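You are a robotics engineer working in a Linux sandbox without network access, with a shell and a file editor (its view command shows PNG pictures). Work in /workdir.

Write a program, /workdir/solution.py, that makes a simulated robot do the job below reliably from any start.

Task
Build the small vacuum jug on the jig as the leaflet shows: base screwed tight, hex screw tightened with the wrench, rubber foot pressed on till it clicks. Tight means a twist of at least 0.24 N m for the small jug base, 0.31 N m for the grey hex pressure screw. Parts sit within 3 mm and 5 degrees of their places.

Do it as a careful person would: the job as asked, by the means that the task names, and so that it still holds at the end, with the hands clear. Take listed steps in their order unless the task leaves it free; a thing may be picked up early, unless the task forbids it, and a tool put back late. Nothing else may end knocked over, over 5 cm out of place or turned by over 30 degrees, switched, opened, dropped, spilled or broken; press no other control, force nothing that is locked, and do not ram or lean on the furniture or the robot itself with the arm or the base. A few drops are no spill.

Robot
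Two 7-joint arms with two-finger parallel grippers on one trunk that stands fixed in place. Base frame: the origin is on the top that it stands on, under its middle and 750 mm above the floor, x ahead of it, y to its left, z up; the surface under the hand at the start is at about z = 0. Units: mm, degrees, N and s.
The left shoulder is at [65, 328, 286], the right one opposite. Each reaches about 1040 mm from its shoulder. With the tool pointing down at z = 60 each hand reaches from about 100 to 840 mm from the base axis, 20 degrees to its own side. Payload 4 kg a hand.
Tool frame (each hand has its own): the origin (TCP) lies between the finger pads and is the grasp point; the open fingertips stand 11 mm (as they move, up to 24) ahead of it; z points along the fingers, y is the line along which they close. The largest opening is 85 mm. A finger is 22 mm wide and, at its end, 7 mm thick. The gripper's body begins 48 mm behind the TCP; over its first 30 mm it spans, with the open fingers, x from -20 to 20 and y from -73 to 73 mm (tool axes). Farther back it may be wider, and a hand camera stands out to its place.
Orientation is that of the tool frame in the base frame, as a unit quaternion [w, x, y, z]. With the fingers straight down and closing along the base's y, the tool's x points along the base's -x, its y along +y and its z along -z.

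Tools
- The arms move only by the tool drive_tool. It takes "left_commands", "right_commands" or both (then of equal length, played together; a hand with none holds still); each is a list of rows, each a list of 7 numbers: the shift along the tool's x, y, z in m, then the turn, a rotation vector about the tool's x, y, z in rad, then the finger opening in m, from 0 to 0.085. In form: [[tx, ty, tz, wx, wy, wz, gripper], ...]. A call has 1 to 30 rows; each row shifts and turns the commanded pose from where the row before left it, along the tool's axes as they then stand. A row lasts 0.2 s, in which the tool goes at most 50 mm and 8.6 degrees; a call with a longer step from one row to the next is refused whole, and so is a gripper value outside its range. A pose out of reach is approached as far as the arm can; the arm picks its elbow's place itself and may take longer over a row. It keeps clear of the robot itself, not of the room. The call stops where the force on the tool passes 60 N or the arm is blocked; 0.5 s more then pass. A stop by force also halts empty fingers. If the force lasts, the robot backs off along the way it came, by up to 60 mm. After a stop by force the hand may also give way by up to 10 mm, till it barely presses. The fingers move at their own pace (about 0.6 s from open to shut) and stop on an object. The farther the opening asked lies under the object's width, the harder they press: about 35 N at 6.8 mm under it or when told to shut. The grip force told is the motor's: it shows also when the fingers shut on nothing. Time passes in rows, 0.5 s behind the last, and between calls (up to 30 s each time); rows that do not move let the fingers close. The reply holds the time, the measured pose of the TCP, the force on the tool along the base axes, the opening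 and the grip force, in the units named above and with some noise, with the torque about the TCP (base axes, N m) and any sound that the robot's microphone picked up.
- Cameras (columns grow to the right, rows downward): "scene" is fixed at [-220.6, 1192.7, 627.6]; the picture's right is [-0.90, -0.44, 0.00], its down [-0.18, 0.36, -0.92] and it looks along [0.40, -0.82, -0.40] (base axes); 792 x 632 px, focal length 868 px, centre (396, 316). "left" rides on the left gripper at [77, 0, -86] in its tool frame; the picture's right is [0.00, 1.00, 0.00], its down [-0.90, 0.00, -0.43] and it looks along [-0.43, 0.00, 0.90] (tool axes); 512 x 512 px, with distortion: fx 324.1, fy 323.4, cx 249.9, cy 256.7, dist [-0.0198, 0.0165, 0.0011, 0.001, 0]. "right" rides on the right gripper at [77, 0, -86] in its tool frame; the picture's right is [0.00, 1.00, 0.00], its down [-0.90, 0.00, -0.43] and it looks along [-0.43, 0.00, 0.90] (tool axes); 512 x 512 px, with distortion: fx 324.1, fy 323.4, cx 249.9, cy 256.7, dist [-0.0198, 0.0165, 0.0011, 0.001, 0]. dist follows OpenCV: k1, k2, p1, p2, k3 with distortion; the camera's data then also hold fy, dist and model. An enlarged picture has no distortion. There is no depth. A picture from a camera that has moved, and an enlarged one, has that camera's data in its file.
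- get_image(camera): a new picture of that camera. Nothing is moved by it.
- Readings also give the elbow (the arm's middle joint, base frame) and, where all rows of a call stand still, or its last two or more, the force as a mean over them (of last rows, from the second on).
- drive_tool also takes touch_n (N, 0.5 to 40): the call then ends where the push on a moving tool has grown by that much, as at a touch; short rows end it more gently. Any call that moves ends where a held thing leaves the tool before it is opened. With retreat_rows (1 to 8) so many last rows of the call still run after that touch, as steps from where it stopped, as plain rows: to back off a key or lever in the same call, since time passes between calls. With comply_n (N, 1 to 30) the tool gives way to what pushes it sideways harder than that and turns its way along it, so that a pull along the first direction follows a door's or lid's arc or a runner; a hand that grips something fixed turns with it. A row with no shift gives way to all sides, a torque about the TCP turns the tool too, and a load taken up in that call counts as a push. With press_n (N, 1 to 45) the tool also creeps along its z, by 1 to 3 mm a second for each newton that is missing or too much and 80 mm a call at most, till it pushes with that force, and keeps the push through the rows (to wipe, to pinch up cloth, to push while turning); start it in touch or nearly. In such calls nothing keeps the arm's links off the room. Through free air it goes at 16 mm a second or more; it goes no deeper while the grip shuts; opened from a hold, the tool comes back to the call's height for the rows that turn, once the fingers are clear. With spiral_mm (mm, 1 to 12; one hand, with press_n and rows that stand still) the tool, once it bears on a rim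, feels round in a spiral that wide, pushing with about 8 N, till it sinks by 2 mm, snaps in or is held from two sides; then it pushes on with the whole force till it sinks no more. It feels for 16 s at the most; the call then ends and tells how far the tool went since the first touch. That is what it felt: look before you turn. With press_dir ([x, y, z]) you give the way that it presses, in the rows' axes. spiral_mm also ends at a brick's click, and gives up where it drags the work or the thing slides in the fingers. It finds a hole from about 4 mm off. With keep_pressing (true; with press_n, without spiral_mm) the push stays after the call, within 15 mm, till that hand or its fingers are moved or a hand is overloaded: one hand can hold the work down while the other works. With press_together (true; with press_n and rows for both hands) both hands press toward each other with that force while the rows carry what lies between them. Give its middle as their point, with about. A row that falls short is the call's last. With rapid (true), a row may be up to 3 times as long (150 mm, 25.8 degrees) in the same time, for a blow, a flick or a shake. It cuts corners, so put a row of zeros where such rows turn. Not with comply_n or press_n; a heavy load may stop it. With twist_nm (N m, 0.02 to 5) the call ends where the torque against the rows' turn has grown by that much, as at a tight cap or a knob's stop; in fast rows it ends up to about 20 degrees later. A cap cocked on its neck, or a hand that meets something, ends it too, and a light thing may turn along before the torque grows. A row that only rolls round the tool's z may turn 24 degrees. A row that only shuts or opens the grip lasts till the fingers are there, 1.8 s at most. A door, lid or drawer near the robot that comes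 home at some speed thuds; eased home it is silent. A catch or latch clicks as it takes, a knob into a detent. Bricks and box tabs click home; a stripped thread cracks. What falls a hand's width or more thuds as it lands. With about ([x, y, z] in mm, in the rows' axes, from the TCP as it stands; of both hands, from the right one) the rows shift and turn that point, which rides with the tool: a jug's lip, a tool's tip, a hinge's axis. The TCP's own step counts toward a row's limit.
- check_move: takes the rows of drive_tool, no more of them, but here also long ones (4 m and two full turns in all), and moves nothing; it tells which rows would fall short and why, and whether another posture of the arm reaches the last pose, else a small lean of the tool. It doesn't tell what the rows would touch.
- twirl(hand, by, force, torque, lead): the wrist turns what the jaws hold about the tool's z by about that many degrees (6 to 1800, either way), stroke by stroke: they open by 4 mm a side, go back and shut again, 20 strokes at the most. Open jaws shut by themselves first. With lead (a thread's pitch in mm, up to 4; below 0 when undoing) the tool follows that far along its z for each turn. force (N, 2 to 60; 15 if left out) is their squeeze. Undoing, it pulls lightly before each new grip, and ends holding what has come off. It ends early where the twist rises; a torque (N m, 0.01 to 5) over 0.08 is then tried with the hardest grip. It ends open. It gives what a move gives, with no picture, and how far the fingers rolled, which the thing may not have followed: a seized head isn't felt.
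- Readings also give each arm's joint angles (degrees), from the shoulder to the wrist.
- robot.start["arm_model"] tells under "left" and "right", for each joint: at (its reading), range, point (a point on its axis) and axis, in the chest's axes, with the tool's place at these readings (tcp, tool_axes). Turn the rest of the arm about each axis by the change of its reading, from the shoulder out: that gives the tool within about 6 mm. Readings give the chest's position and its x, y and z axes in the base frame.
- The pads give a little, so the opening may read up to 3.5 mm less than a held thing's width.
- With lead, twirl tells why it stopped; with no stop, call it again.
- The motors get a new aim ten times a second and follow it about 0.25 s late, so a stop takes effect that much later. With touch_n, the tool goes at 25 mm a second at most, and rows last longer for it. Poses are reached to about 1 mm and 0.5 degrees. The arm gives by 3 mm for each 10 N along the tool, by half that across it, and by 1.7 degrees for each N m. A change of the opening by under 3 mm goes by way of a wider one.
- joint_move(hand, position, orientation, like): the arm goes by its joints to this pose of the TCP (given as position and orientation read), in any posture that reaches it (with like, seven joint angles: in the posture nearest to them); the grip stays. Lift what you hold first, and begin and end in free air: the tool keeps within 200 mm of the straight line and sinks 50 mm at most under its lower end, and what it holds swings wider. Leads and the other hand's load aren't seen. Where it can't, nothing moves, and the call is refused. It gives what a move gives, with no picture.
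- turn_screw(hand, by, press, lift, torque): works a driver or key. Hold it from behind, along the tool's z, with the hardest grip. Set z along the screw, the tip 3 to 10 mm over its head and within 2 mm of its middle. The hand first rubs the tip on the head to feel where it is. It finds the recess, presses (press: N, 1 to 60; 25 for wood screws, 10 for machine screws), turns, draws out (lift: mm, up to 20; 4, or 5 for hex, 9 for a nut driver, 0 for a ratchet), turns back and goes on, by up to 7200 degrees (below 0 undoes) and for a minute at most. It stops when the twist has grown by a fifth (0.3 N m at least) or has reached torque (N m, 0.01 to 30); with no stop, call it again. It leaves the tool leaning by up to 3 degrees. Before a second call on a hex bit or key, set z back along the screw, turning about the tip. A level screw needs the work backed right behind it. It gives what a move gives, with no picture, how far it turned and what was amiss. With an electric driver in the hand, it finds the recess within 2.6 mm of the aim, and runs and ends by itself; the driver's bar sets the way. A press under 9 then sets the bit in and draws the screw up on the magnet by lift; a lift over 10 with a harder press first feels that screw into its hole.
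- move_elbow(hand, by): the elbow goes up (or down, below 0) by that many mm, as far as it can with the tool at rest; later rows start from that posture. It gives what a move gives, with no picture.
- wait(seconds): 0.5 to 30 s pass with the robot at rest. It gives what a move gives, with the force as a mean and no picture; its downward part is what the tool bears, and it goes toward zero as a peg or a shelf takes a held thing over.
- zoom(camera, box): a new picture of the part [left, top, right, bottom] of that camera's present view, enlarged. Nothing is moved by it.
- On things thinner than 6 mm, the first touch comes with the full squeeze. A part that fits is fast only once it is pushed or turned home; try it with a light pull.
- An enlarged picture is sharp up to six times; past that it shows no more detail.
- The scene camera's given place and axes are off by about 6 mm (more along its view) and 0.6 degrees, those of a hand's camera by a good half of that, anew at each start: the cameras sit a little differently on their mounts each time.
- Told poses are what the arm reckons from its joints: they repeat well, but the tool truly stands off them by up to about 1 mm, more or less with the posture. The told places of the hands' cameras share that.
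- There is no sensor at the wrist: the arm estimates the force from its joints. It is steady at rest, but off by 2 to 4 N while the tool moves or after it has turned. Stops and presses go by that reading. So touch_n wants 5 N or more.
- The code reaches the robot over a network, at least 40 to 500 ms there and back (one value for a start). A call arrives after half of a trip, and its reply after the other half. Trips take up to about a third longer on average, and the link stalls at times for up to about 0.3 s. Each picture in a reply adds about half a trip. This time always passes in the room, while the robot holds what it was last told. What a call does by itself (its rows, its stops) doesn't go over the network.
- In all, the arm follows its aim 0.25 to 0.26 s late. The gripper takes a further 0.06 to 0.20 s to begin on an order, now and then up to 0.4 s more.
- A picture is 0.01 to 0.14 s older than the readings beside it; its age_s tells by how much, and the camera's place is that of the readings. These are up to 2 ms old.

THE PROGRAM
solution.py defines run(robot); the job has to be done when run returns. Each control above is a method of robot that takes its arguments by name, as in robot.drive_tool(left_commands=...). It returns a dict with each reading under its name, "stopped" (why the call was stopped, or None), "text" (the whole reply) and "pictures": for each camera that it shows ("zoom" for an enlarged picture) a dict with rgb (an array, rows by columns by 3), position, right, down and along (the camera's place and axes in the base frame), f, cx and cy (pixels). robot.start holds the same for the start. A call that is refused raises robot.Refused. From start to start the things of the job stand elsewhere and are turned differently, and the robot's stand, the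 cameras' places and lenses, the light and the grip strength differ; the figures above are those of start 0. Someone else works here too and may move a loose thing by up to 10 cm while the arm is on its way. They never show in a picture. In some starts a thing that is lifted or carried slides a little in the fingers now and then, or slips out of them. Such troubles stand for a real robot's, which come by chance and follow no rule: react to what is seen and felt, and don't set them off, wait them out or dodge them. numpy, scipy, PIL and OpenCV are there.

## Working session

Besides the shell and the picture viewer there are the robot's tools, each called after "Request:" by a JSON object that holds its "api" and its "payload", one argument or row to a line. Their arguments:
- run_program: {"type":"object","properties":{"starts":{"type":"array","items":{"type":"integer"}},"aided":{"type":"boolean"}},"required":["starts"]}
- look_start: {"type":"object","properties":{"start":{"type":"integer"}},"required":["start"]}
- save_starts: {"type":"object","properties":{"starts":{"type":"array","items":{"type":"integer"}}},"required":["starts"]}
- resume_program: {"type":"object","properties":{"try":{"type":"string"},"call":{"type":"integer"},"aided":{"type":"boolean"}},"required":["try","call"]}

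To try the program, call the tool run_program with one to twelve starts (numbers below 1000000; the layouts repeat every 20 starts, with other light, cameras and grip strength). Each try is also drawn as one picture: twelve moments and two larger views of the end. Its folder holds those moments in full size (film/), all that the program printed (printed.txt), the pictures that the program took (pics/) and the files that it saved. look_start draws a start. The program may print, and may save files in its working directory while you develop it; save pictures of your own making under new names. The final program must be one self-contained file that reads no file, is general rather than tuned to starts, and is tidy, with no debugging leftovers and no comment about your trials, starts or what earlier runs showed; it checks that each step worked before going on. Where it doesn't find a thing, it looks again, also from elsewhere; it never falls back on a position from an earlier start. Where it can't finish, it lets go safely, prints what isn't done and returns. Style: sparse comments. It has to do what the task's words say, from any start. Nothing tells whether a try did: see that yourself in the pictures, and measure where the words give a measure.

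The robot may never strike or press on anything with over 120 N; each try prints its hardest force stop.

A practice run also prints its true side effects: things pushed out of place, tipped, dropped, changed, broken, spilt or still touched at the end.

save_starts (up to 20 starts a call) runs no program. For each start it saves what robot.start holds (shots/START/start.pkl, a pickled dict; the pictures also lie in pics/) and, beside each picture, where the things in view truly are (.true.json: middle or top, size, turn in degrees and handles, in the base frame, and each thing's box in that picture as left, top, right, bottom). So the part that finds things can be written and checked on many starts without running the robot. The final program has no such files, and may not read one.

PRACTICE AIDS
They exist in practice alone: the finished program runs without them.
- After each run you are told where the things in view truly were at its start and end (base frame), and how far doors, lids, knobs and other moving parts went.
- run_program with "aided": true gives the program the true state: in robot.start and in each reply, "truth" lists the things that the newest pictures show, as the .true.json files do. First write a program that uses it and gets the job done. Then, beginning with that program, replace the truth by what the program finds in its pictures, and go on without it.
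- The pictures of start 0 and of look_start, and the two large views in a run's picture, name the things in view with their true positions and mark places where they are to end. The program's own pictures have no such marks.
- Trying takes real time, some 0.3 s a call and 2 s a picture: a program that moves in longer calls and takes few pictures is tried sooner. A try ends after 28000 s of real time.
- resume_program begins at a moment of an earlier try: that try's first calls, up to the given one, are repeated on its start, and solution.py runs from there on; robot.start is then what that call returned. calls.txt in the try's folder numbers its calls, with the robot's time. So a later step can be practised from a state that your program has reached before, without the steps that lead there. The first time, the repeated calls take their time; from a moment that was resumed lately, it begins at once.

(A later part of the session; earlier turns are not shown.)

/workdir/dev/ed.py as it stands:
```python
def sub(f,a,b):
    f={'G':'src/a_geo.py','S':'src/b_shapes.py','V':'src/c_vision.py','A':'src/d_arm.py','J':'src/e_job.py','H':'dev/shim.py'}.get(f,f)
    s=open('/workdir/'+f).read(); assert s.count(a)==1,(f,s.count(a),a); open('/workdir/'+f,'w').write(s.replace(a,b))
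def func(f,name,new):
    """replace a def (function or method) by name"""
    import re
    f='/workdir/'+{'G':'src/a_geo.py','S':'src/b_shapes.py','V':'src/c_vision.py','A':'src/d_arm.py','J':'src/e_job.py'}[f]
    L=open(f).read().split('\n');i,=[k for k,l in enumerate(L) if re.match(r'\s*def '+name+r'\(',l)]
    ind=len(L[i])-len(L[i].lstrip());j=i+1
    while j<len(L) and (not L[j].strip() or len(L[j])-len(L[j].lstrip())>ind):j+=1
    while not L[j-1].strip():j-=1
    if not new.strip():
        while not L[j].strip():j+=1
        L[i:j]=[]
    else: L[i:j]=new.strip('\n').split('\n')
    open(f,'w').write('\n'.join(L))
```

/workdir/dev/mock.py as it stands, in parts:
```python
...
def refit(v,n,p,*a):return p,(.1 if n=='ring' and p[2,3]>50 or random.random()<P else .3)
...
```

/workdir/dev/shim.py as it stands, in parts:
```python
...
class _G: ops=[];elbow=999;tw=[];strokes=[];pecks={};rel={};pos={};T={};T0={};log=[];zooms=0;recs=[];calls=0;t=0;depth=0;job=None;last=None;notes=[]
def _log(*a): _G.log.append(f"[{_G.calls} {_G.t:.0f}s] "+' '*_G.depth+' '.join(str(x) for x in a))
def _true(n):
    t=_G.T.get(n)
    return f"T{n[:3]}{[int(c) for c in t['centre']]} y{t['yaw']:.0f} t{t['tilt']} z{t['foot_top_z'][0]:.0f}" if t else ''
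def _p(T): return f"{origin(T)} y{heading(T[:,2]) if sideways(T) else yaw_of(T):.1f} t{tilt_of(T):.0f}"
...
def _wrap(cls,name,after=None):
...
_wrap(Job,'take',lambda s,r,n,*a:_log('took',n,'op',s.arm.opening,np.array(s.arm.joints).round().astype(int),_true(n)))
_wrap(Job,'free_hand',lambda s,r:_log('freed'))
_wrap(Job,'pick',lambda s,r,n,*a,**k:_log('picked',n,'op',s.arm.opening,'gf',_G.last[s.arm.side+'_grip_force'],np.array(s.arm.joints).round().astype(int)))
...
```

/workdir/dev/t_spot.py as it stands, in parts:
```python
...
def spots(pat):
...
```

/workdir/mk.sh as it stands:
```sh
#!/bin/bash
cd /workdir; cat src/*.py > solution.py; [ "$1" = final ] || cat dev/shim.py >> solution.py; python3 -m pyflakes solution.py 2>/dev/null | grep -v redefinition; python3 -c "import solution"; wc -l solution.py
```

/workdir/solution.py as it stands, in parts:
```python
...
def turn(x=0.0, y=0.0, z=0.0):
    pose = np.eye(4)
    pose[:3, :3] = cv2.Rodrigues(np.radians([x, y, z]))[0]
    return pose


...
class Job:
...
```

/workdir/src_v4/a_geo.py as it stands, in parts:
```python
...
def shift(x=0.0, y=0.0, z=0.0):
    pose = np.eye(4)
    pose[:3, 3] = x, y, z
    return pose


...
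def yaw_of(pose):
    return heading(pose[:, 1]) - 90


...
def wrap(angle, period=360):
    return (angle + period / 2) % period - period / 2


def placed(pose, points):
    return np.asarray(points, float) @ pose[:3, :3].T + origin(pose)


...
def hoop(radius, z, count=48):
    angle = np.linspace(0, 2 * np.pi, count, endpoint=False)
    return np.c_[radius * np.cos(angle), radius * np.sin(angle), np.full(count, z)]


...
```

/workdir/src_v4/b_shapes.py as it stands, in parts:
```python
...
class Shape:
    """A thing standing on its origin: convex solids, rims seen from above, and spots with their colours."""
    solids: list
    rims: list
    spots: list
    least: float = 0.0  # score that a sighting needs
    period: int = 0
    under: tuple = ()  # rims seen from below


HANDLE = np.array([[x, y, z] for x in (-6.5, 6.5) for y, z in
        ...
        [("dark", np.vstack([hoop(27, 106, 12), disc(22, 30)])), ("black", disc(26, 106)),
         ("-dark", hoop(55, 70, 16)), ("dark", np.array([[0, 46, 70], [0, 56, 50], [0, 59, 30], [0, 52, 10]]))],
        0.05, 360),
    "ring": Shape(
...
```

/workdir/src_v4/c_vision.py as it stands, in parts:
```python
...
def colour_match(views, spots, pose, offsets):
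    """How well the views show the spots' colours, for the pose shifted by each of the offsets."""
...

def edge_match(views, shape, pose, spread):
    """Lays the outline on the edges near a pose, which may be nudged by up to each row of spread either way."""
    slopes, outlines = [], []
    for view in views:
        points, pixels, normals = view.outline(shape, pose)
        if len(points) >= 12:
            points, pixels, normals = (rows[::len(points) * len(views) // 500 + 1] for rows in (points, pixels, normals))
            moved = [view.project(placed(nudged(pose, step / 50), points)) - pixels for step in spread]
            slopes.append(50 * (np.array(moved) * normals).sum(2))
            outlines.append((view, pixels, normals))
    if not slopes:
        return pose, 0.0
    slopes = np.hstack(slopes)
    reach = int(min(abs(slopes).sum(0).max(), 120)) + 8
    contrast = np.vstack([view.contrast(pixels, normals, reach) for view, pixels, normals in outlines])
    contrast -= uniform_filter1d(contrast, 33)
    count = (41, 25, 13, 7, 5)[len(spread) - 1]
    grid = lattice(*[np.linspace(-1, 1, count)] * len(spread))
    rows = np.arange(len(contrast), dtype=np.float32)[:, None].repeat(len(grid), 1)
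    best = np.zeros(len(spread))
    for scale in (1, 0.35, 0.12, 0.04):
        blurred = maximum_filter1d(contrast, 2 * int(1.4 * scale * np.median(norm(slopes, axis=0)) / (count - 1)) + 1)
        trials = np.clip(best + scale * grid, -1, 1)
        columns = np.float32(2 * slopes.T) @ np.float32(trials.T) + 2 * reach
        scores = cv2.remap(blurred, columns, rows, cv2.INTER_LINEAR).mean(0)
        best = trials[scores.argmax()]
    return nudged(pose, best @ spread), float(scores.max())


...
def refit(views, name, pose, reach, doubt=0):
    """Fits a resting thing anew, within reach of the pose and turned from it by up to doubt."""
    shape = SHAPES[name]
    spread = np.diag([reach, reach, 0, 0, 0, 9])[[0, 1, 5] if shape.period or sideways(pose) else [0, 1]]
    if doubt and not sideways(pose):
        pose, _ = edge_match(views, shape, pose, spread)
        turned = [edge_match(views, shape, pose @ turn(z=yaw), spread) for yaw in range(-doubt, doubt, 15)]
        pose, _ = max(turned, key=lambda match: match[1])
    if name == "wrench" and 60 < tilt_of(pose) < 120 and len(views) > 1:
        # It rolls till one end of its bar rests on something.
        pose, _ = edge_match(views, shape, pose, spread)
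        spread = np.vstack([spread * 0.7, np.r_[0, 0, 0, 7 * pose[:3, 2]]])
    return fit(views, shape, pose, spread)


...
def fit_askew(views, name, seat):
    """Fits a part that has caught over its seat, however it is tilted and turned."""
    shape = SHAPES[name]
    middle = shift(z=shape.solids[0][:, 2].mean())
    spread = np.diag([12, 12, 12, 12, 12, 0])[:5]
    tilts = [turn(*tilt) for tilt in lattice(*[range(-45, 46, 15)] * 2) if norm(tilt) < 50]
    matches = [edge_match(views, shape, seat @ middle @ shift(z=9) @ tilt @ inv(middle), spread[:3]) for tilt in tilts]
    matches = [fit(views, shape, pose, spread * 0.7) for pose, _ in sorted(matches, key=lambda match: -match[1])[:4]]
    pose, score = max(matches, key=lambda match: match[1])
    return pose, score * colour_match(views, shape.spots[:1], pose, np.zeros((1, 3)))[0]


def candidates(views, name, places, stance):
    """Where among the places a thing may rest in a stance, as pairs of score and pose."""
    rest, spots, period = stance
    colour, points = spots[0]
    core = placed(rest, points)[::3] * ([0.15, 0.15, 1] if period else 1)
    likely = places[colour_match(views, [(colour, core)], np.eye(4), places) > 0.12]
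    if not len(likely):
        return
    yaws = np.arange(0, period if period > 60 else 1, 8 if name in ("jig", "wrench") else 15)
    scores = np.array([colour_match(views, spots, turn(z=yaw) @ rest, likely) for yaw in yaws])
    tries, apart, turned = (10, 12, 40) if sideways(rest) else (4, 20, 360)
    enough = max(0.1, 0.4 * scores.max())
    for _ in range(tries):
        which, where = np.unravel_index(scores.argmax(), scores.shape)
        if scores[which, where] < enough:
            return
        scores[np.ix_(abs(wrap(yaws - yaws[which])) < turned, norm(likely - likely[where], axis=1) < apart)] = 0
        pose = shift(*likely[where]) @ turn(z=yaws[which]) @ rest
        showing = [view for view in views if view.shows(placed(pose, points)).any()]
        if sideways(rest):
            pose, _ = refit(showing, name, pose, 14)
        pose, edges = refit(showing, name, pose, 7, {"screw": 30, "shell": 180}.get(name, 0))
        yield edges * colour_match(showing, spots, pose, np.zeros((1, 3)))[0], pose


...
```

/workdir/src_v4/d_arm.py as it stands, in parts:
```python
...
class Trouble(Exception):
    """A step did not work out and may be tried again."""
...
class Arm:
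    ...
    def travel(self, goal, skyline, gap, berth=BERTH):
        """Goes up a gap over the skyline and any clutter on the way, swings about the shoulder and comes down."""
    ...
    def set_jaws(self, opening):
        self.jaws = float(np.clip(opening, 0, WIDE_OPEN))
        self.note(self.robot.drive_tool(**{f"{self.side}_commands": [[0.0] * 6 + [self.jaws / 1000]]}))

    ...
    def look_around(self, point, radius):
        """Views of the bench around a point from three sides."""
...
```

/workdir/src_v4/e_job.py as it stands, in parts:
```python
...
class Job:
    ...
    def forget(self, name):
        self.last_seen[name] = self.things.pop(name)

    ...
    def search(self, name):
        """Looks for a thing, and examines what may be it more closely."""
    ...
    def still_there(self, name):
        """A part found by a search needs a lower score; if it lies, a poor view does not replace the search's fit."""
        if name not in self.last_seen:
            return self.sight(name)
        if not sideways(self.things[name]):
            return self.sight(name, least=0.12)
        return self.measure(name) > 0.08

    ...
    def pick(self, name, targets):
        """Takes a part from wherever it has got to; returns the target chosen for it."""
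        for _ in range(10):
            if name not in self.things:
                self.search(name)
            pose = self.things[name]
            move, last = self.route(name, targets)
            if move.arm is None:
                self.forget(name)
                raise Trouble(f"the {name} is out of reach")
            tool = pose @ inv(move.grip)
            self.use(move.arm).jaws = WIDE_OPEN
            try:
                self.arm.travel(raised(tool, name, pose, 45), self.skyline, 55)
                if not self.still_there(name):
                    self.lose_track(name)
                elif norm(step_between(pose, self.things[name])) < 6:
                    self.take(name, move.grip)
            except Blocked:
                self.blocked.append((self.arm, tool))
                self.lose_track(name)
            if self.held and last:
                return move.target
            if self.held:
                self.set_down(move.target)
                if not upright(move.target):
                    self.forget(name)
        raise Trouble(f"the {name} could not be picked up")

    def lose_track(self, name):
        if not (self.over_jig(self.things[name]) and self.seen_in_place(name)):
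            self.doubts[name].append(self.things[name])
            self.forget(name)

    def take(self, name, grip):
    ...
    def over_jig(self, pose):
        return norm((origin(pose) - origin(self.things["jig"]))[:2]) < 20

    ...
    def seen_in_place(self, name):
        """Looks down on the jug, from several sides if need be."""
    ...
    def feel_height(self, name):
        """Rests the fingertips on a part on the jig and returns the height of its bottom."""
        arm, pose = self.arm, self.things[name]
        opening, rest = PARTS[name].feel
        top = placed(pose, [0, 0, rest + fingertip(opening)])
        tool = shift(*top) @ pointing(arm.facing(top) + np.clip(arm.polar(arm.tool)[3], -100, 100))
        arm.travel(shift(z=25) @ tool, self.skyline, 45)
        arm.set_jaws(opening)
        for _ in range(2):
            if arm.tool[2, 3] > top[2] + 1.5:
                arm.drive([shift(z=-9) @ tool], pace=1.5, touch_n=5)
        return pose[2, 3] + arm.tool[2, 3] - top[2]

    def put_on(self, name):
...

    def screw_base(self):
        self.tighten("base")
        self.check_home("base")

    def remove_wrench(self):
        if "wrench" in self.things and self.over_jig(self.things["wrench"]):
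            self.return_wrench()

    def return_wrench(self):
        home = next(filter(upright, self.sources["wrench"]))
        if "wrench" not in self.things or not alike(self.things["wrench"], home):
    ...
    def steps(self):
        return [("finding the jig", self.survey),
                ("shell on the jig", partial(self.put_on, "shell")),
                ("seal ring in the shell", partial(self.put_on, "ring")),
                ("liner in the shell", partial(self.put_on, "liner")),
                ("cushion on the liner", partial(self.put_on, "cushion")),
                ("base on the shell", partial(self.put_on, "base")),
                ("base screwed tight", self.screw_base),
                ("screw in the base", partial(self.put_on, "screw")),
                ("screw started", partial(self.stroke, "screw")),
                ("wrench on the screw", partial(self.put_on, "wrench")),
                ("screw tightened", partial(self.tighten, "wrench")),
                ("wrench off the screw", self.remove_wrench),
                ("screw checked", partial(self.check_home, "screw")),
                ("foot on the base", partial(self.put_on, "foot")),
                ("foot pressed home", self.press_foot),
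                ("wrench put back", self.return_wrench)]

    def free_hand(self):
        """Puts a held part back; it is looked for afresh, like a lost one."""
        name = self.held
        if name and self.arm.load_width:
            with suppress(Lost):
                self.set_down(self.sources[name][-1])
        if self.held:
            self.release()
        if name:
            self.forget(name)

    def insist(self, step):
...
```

View /workdir/runs/034_start223/film.png

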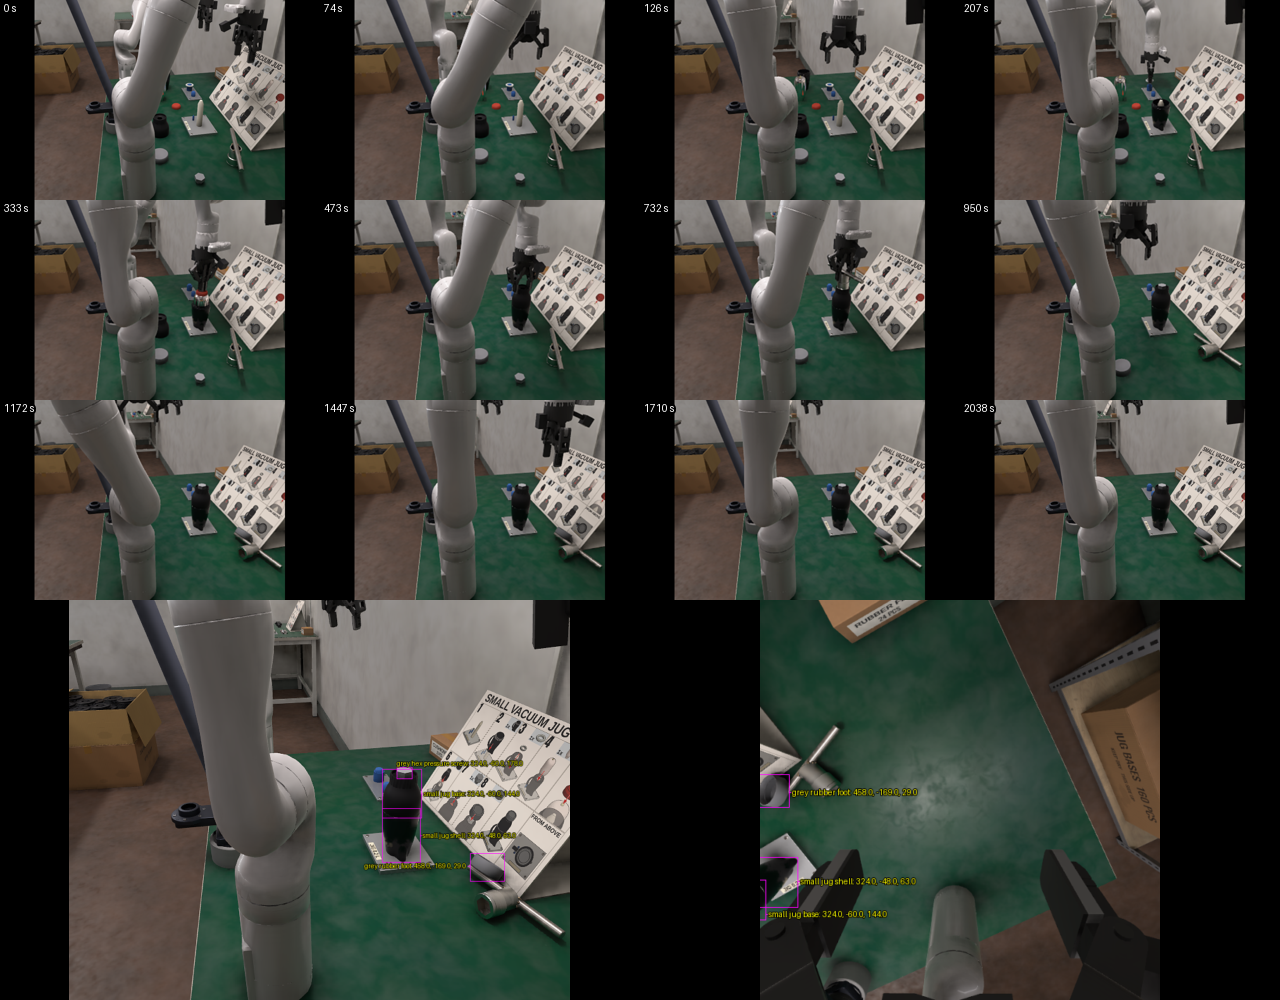

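```bash
cd /workdir && echo "G,S,V,A,J,H='GSVAJH'" >> dev/ed.py && python - <<'EOF'
import sys;sys.path.insert(0,'dev');from ed import *
sub(S,"""    under: tuple = ()  # rims seen from below
""","""    under: tuple = ()  # rims seen from below
    marks: tuple = ()  # spots that tell which way it is turned
""")
sub(S,"""SPOUT = ""","""HANDLE_SPOTS = ("dark", np.array([[0, 46, 70], [0, 56, 50], [0, 59, 30], [0, 52, 10]]))
BESIDE_HANDLE = ("-dark", np.array([[x, y, z] for x in (-15, 15) for y, z in ((52, 62), (57, 50), (58, 35), (55, 20))]))
SPOUT = """)
sub(S,"""         ("-dark", hoop(55, 70, 16)), ("dark", np.array([[0, 46, 70], [0, 56, 50], [0, 59, 30], [0, 52, 10]]))],
        0.05, 360),""","""         ("-dark", hoop(55, 70, 16)), HANDLE_SPOTS],
        0.05, 360, marks=(HANDLE_SPOTS, BESIDE_HANDLE)),""")
sub(V,"""def edge_match(""","""def colour_score(views, spots, pose):
    return colour_match(views, spots, pose, np.zeros((1, 3)))[0] if spots else 1.0


def edge_match(""")
sub(V,"pose, _ = max(turned, key=lambda match: match[1])","pose, _ = max(turned, key=lambda match: match[1] * colour_score(views, shape.marks, match[0]))")
sub(V,"score * colour_match(views, shape.spots[:1], pose, np.zeros((1, 3)))[0]","score * colour_score(views, shape.spots[:1], pose)")
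sub(V,"edges * colour_match(showing, spots, pose, np.zeros((1, 3)))[0], pose","edges * colour_score(showing, spots, pose), pose")
sub(J,"""                if not self.still_there(name):
                    self.lose_track(name)
""","""                if not self.still_there(name):
                    self.doubt(name)
""")
sub(J,"""                self.blocked.append((self.arm, tool))
                self.lose_track(name)
""","""                self.blocked.append((self.arm, tool))
                self.doubt(name)
""")
sub(J,"""    def lose_track(self, name):
        if not (self.over_jig(self.things[name]) and self.seen_in_place(name)):
            self.doubts[name].append(self.things[name])
            self.forget(name)
""","""    def doubt(self, name):
        self.doubts[name].append(self.things[name])
        self.lose_track(name)

    def lose_track(self, name):
        if not (self.over_jig(self.things[name]) and self.seen_in_place(name)):
            self.forget(name)
""")
sub(J,"""        if name:
            self.forget(name)
""","""        if name:
            self.lose_track(name)
""")
sub(J,"""        arm.travel(shift(z=25) @ tool, self.skyline, 45)
        arm.set_jaws(opening)
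""","""        arm.set_jaws(opening)
        arm.travel(shift(z=25) @ tool, self.skyline, 45)
""")
sub(J,"""    def screw_base(self):""","""    def place_shell(self):
        self.put_on("shell")
        views = self.arm.look_around(placed(self.things["shell"], [0, 0, 50]), 100)
        self.things["shell"], _ = refit(views, "shell", self.things["shell"], 3, 180)
        if abs(wrap(yaw_of(self.things["shell"]) - yaw_of(self.arm.jig))) > 8:
            raise Trouble("the handle is not between the pins")

    def screw_base(self):""")
sub(J,"""partial(self.put_on, "shell")""","self.place_shell")
sub(J,"""    def remove_wrench(self):
        if "wrench" in""","""    def remove_wrench(self):
        \"\"\"A wrench that falls off the jug on its way back is left lying till the jug is built.\"\"\"
        if "wrench" not in self.things:
            with suppress(Trouble):
                self.search("wrench")
        if "wrench" in""")
sub(H,"_wrap(Job,'free_hand',","_wrap(Job,'place_shell',lambda s,r:_log('handle',_p(s.things['shell']),_true('shell')) or _G.notes.append(f\"h{wrap(yaw_of(s.things['shell'])-yaw_of(s.arm.jig)):.0f}\"))\n_wrap(Job,'free_hand',")
EOF
./mk.sh; diff -r src src_v4 | grep -c '^[<>]'; python dev/mock.py runs/033_start220 2>&1 | tail -8; cat dev/mock.py
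```

```text
1463 solution.py
43
cal [-0.41  3.69  7.57  0.07 -0.21 -0.01]
  route liner 90> 0 24 right [ 52. 538.  38.  42. -30.] [ 44. 475. 105. -74.  60.] 0s
The jug is built.
341 calls 12 s
# kinematic smoke test: python3 dev/mock.py RUN_DIR [fault probability]
exec(open('/workdir/dev/h.py').read())
import random
d=sys.argv[1];P=float(sys.argv[2]) if len(sys.argv)>2 else 0;random.seed(int(sys.argv[3]) if len(sys.argv)>3 else 0)
FALL=eval(sys.argv[4]) if len(sys.argv)>4 else {}
T=truths(d);S=pickle.load(open('/workdir/shots/0/start.pkl','rb'));VS=survey(d);print('cal',calibrate(VS[:4],tpose('jig',T['jig']))[0]);VS=survey(d)
class R:
    class Refused(Exception):pass
    start=S;n=0
    def __init__(s):
        s.T={};s.op={'left':85,'right':85};s.tw=0
        for h in s.op:s.T[h]=shift(*S[h+'_position'])@pointing(0)@turn(z=0);s.T[h][:3,:3]=Rotation.from_quat(np.roll(S[h+'_orientation'],-1)).as_matrix()
    def rep(s,stop=None,text=''):
        s.n+=1;r={'stopped':stop,'text':text}
        for h in s.op:r.update({h+'_position':origin(s.T[h]).tolist(),h+'_orientation':np.roll(Rotation.from_matrix(s.T[h][:3,:3]).as_quat(),1),h+'_opening':s.op[h],h+'_moment':[0,0,s.tw],h+'_joint angles':[0]*7,h+'_wrist_force':[0,0,0],h+'_grip_force':30})
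        return r
    def wait(s,seconds):return s.rep()
    def joint_move(s,hand,position,orientation,like):
        s.T[hand]=shift(*position);s.T[hand][:3,:3]=Rotation.from_quat(np.roll(orientation,-1)).as_matrix();return s.rep()
    def drive_tool(s,touch_n=None,twist_nm=None,press_n=None,**k):
        (key,rows),=k.items();h=key.split('_')[0];assert 0<len(rows)<=30
        import inspect;st=[f.function for f in inspect.stack(0)[1:4]]
        for r in rows:
            assert norm(r[:3])<=.05 and (norm(r[3:6])<=np.radians(8.6) or norm(r[:5])<1e-6 and abs(r[5])<np.radians(24)) and 0<=r[6]<=.085,r
            s.T[h]=s.T[h]@shift(*np.array(r[:3])*1000)@turn(*np.degrees(r[3:6]))
            if 'close_on' in st:s.op[h]=r[6]*1000+(10 if random.random()>P else 0)
            elif not (job.arm.side==h and job.arm.load_width):s.op[h]=r[6]*1000;s.tw=0
            if job.held and random.random()<P/100:s.op[h]-=10;print('  inject loss',job.held);return s.rep('left')
            if touch_n and 'lower' in st and (s.T[h]@job.grip)[2,3]<PARTS[job.held].seat:return s.rep('touch')
            if touch_n and 'feel_height' in st and r is rows[-7]:return s.rep('touch')
        if twist_nm and random.random()<.5:s.tw=.7;return s.rep('twist')
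        return s.rep(text='heard: snap' if press_n else '')
Arm.look=lambda s,*a:VS[0]
def candidates(v,n,p,st):return [] if st is not stances(n)[0] else [(.5,tpose(n,T[n]) if n not in FALL else shift(*T[n][:2])@turn(z=random.uniform(0,360))@stances(n)[FALL[n]][0])] if random.random()>P else []
def calibrate(v,j):return np.zeros(6),j
def refit(v,n,p,*a):return p,(.1 if n=='ring' and p[2,3]>50 or random.random()<P else .3)
def fit_held(v,s,p,*sp):return (job.arm.tool@job.grip),.3
def colour_cast(v,j):return np.zeros(3)
_cl=surroundings(VS)
def surroundings(v):return _cl
def fit_askew(v,n,s):return s,0
_rt=Job.route
def route(s,n,t):
    t0=time.time();m,l=_rt(s,n,t)
    if not l or not m.arm:print('  route',n,f'{tilt_of(s.things[n]):.0f}>',m.arm and f'{tilt_of(m.target):.0f} {m.cost:.0f} {m.arm.side} {m.arm.polar(s.things[n]@inv(m.grip)).round()} {m.arm.polar(m.target@inv(m.grip)).round()}',f'{time.time()-t0:.0f}s')
    return m,l
Job.route=route
r=R();job=Job(r);t=time.time();job.build();print(r.n,'calls',round(time.time()-t),'s')
```

```bash
cd /workdir && cat > dev/e_inj.py <<'EOF'


_st=Job.steps
def _steps(s):
    L=_st(s)
    def flip():
        a=[175,-165,35,-25][int(abs(s.things['shell'][0,3])*10)%4];print('flip',a);s.things['shell']=s.things['shell']@turn(z=a)
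    return [L[0],('flip',flip),L[1]]
Job.steps=_steps
EOF
./mk.sh; cat dev/e_inj.py >> solution.py
```

```text
1463 solution.py
```

Request:
{"api": "run_program", "payload": {
  "starts": [220,224,226,227,228,230],
  "aided": true
}}

```text
start 220: the program ran to its end; ended at 271 s after 137 calls; force stops 0; side effects: none; picture: runs/035_start220/film.png
truly, at the start (base frame, mm): small jug shell middle [295.0, 240.0, 53.0], turned 17.0 degrees; small seal ring middle [385.0, 486.0, 37.0], turned -90.0 degrees; small glass liner middle [378.0, 275.0, 29.0], turned -174.0 degrees; red rubber cushion middle [485.0, 370.0, 7.0], turned 145.0 degrees; small jug base middle [294.0, -4.0, 38.0], turned -98.0 degrees; grey hex pressure screw middle [272.0, -88.0, 11.0], turned 160.0 degrees; grey rubber foot middle [398.0, -298.0, 11.0], turned -42.0 degrees; bench socket wrench middle [448.0, -107.0, 36.0], turned -91.0 degrees; leaflet middle [593.0, 79.0, 133.0], turned -89.0 degrees
truly, at the end (base frame, mm): small jug shell middle [325.0, 152.0, 63.0], turned -89.0 degrees; small seal ring middle [385.0, 486.0, 37.0], turned -90.0 degrees; small glass liner middle [378.0, 275.0, 29.0], turned -174.0 degrees; red rubber cushion middle [485.0, 370.0, 7.0], turned 145.0 degrees; small jug base middle [294.0, -4.0, 38.0], turned -98.0 degrees; grey hex pressure screw middle [272.0, -88.0, 11.0], turned 160.0 degrees; grey rubber foot middle [398.0, -298.0, 11.0], turned -42.0 degrees
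flip 35
Trying again: the handle is not between the pins.
The jug is built.
elbow 505 cpu 40 ['h1']

start 224: the program ran to its end; ended at 244 s after 108 calls; force stops 0; side effects: none; picture: runs/035_start224/film.png
truly, at the start (base frame, mm): small jug shell middle [69.0, 197.0, 53.0], turned 111.0 degrees; small seal ring middle [335.0, 336.0, 37.0], turned -90.0 degrees; small glass liner middle [366.0, -169.0, 66.0], turned -135.0 degrees; small jug base middle [128.0, 2.0, 38.0], turned 41.0 degrees; grey hex pressure screw middle [163.0, -271.0, 11.0], turned -172.0 degrees; grey rubber foot middle [332.0, -464.0, 11.0], turned -140.0 degrees; leaflet middle [569.0, -10.0, 133.0], turned -90.0 degrees; bench socket wrench middle [241.0, -232.0, 36.0], turned -83.0 degrees
truly, at the end (base frame, mm): small jug shell middle [275.0, 2.0, 63.0], turned -91.0 degrees; small seal ring middle [335.0, 336.0, 37.0], turned -90.0 degrees; small glass liner middle [366.0, -169.0, 66.0], turned -135.0 degrees; small jug base middle [128.0, 2.0, 38.0], turned 41.0 degrees; grey hex pressure screw middle [163.0, -271.0, 11.0], turned -172.0 degrees; grey rubber foot middle [332.0, -464.0, 11.0], turned -140.0 degrees; bench socket wrench middle [241.0, -232.0, 36.0], turned -83.0 degrees; box of rubber feet middle [595.0, -470.0, 35.0], turned -94.0 degrees
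flip 175
Trying again: the handle is not between the pins.
The jug is built.
elbow 516 cpu 38 ['h0']

start 226: the program ran to its end; ended at 295 s after 154 calls; force stops 0; side effects: none; picture: runs/035_start226/film.png
truly, at the start (base frame, mm): small jug shell middle [382.0, 119.0, 53.0], turned 134.0 degrees; small seal ring middle [385.0, 286.0, 37.0], turned -90.0 degrees; small glass liner middle [139.0, 192.0, 66.0], turned 174.0 degrees; red rubber cushion middle [207.0, 82.0, 7.0], turned -155.0 degrees; small jug base middle [321.0, -310.0, 38.0], turned -109.0 degrees; grey hex pressure screw middle [318.0, -204.0, 11.0], turned -98.0 degrees; leaflet middle [596.0, 43.0, 133.0], turned -95.0 degrees; box of rubber feet middle [645.0, -520.0, 35.0], turned -94.0 degrees; bench socket wrench middle [442.0, -311.0, 36.0], turned -108.0 degrees
truly, at the end (base frame, mm): small jug shell middle [324.0, -49.0, 63.0], turned -90.0 degrees; small seal ring middle [385.0, 286.0, 37.0], turned -90.0 degrees; small glass liner middle [139.0, 192.0, 66.0], turned 174.0 degrees; red rubber cushion middle [207.0, 82.0, 7.0], turned -155.0 degrees; small jug base middle [321.0, -310.0, 38.0], turned -109.0 degrees; grey hex pressure screw middle [318.0, -204.0, 11.0], turned -98.0 degrees; grey rubber foot middle [274.0, -429.0, 11.0], turned -151.0 degrees; bench socket wrench middle [442.0, -311.0, 36.0], turned -108.0 degrees
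flip 175
Trying again: the handle is not between the pins.
Trying again: the handle is not between the pins.
Trying again: the handle is not between the pins.
The jug is built.
elbow 553 cpu 40 ['slide shell [ 1 -1  3 -1]', 'slide shell [ 5 -1 -2 -7]', 'slide shell [ -1   5 147   5]', 'slide shell [-2  1 -1  1]', 'slide shell [  3 -10 104  -1]', 'h0']

start 227: the program ran to its end; ended at 222 s after 99 calls; force stops 0; side effects: none; picture: runs/035_start227/film.png
truly, at the start (base frame, mm): small jug shell middle [343.0, 201.0, 53.0], turned 121.0 degrees; small seal ring middle [385.0, 386.0, 37.0], turned -90.0 degrees; small glass liner middle [444.0, 71.0, 66.0], turned 47.0 degrees; red rubber cushion middle [196.0, 150.0, 7.0], turned -81.0 degrees; small jug base middle [234.0, -144.0, 38.0], turned -139.0 degrees; grey hex pressure screw middle [243.0, -4.0, 11.0], turned -93.0 degrees; grey rubber foot middle [242.0, -286.0, 11.0], turned -64.0 degrees; leaflet middle [615.0, 47.0, 133.0], turned -90.0 degrees; bench socket wrench middle [408.0, -245.0, 36.0], turned -79.0 degrees
truly, at the end (base frame, mm): small jug shell middle [325.0, 52.0, 63.0], turned -88.0 degrees; small seal ring middle [385.0, 386.0, 37.0], turned -90.0 degrees; small glass liner middle [444.0, 71.0, 66.0], turned 47.0 degrees; red rubber cushion middle [196.0, 150.0, 7.0], turned -81.0 degrees; small jug base middle [234.0, -144.0, 38.0], turned -139.0 degrees; grey hex pressure screw middle [243.0, -4.0, 11.0], turned -93.0 degrees; grey rubber foot middle [242.0, -286.0, 11.0], turned -64.0 degrees; bench socket wrench middle [408.0, -245.0, 36.0], turned -79.0 degrees
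flip 35
Trying again: the handle is not between the pins.
The jug is built.
elbow 515 cpu 34 ['h1']

start 228: the program ran to its end; ended at 734 s after 271 calls; force stops 0; side effects: sj wrench was pushed out of place; picture: runs/035_start228/film.png
truly, at the start (base frame, mm): small jug shell middle [495.0, 329.0, 53.0], turned -63.0 degrees; small seal ring middle [385.0, 286.0, 37.0], turned -90.0 degrees; small glass liner middle [122.0, 234.0, 66.0], turned 30.0 degrees; red rubber cushion middle [293.0, 106.0, 7.0], turned -144.0 degrees; small jug base middle [432.0, -67.0, 38.0], turned 121.0 degrees; grey hex pressure screw middle [291.0, -339.0, 11.0], turned -25.0 degrees; grey rubber foot middle [299.0, -487.0, 11.0], turned 104.0 degrees; bench socket wrench middle [446.0, -321.0, 36.0], turned -96.0 degrees; leaflet middle [594.0, 1.0, 133.0], turned -90.0 degrees
truly, at the end (base frame, mm): small jug shell middle [325.0, -48.0, 63.0], turned -89.0 degrees; small seal ring middle [385.0, 286.0, 37.0], turned -90.0 degrees; small glass liner middle [122.0, 234.0, 66.0], turned 30.0 degrees; red rubber cushion middle [293.0, 106.0, 7.0], turned -144.0 degrees; small jug base middle [432.0, -67.0, 38.0], turned 121.0 degrees; grey hex pressure screw middle [340.0, -463.0, 12.0], turned -140.0 degrees; grey rubber foot middle [298.0, -489.0, 11.0], turned 104.0 degrees; bench socket wrench middle [442.0, -307.0, 41.0], turned -101.0 degrees
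flip -25
Trying again: a part slipped out of the fingers.
Trying again: a part slipped out of the fingers.
Trying again: a part slipped out of the fingers.
Trying again: a part slipped out of the fingers.
The jug is built.
elbow 451 cpu 232 ['slide shell [ -89 -232  186   83]', 'search shell', 'via shell 83>83', 'search shell', 'via shell 83>0', 'slide shell [ -1   2  -1 -83]', 'slide shell [   7 -167  163  118]', 'moved screw 133', 'search shell', 'via shell 83>0', 'slide shell [257  22  75  23]', 'search shell', 'via shell 83>83', 'moved wrench 15', 'slide shell [-1  0 -2  3]', 'search shell', 'via shell 83>0', 'slide shell [-128   -5  168   -1]', 'search shell', 'via shell 83>0', 'slide shell [  3   0   0 -83]', 'slide shell [ 3  0 -1  0]', 'h0']

start 230: the program ran to its end; ended at 659 s after 262 calls; force stops 0; side effects: none; picture: runs/035_start230/film.png
truly, at the start (base frame, mm): small jug shell middle [446.0, 32.0, 53.0], turned -120.0 degrees; small seal ring middle [385.0, 286.0, 37.0], turned -90.0 degrees; small glass liner middle [498.0, 289.0, 66.0], turned 91.0 degrees; red rubber cushion middle [221.0, 108.0, 7.0], turned -96.0 degrees; small jug base middle [448.0, -120.0, 38.0], turned 149.0 degrees; grey hex pressure screw middle [276.0, -446.0, 11.0], turned 68.0 degrees; grey rubber foot middle [186.0, -337.0, 11.0], turned -72.0 degrees; bench socket wrench middle [357.0, -342.0, 36.0], turned -87.0 degrees; leaflet middle [619.0, -60.0, 133.0], turned -90.0 degrees; box of rubber feet middle [645.0, -520.0, 35.0], turned -94.0 degrees
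truly, at the end (base frame, mm): small jug shell middle [325.0, -49.0, 63.0], turned -91.0 degrees; small seal ring middle [385.0, 286.0, 37.0], turned -90.0 degrees; small glass liner middle [498.0, 289.0, 66.0], turned 91.0 degrees; red rubber cushion middle [221.0, 108.0, 7.0], turned -96.0 degrees; small jug base middle [448.0, -120.0, 38.0], turned 149.0 degrees; grey hex pressure screw middle [276.0, -446.0, 11.0], turned 68.0 degrees; grey rubber foot middle [186.0, -337.0, 11.0], turned -72.0 degrees; bench socket wrench middle [357.0, -342.0, 36.0], turned -87.0 degrees
flip -165
Trying again: the shell has shifted in the fingers.
Trying again: a part slipped out of the fingers.
Trying again: the shell has swung too far in the fingers.
Trying again: the shell has swung too far in the fingers.
The jug is built.
elbow 497 cpu 138 ['search shell', 'slide shell [-39 -31 168  87]', 'search shell', 'via shell 83>0', 'slide shell [-5 -1 -7 -1]', 'search shell', 'via shell 83>0', 'search shell', 'via shell 83>0', 'slide shell [  3  -1   2 -76]', 'slide shell [-1  0 -4  0]', 'slide shell [ 0  0 -5  1]', 'h-1']
```

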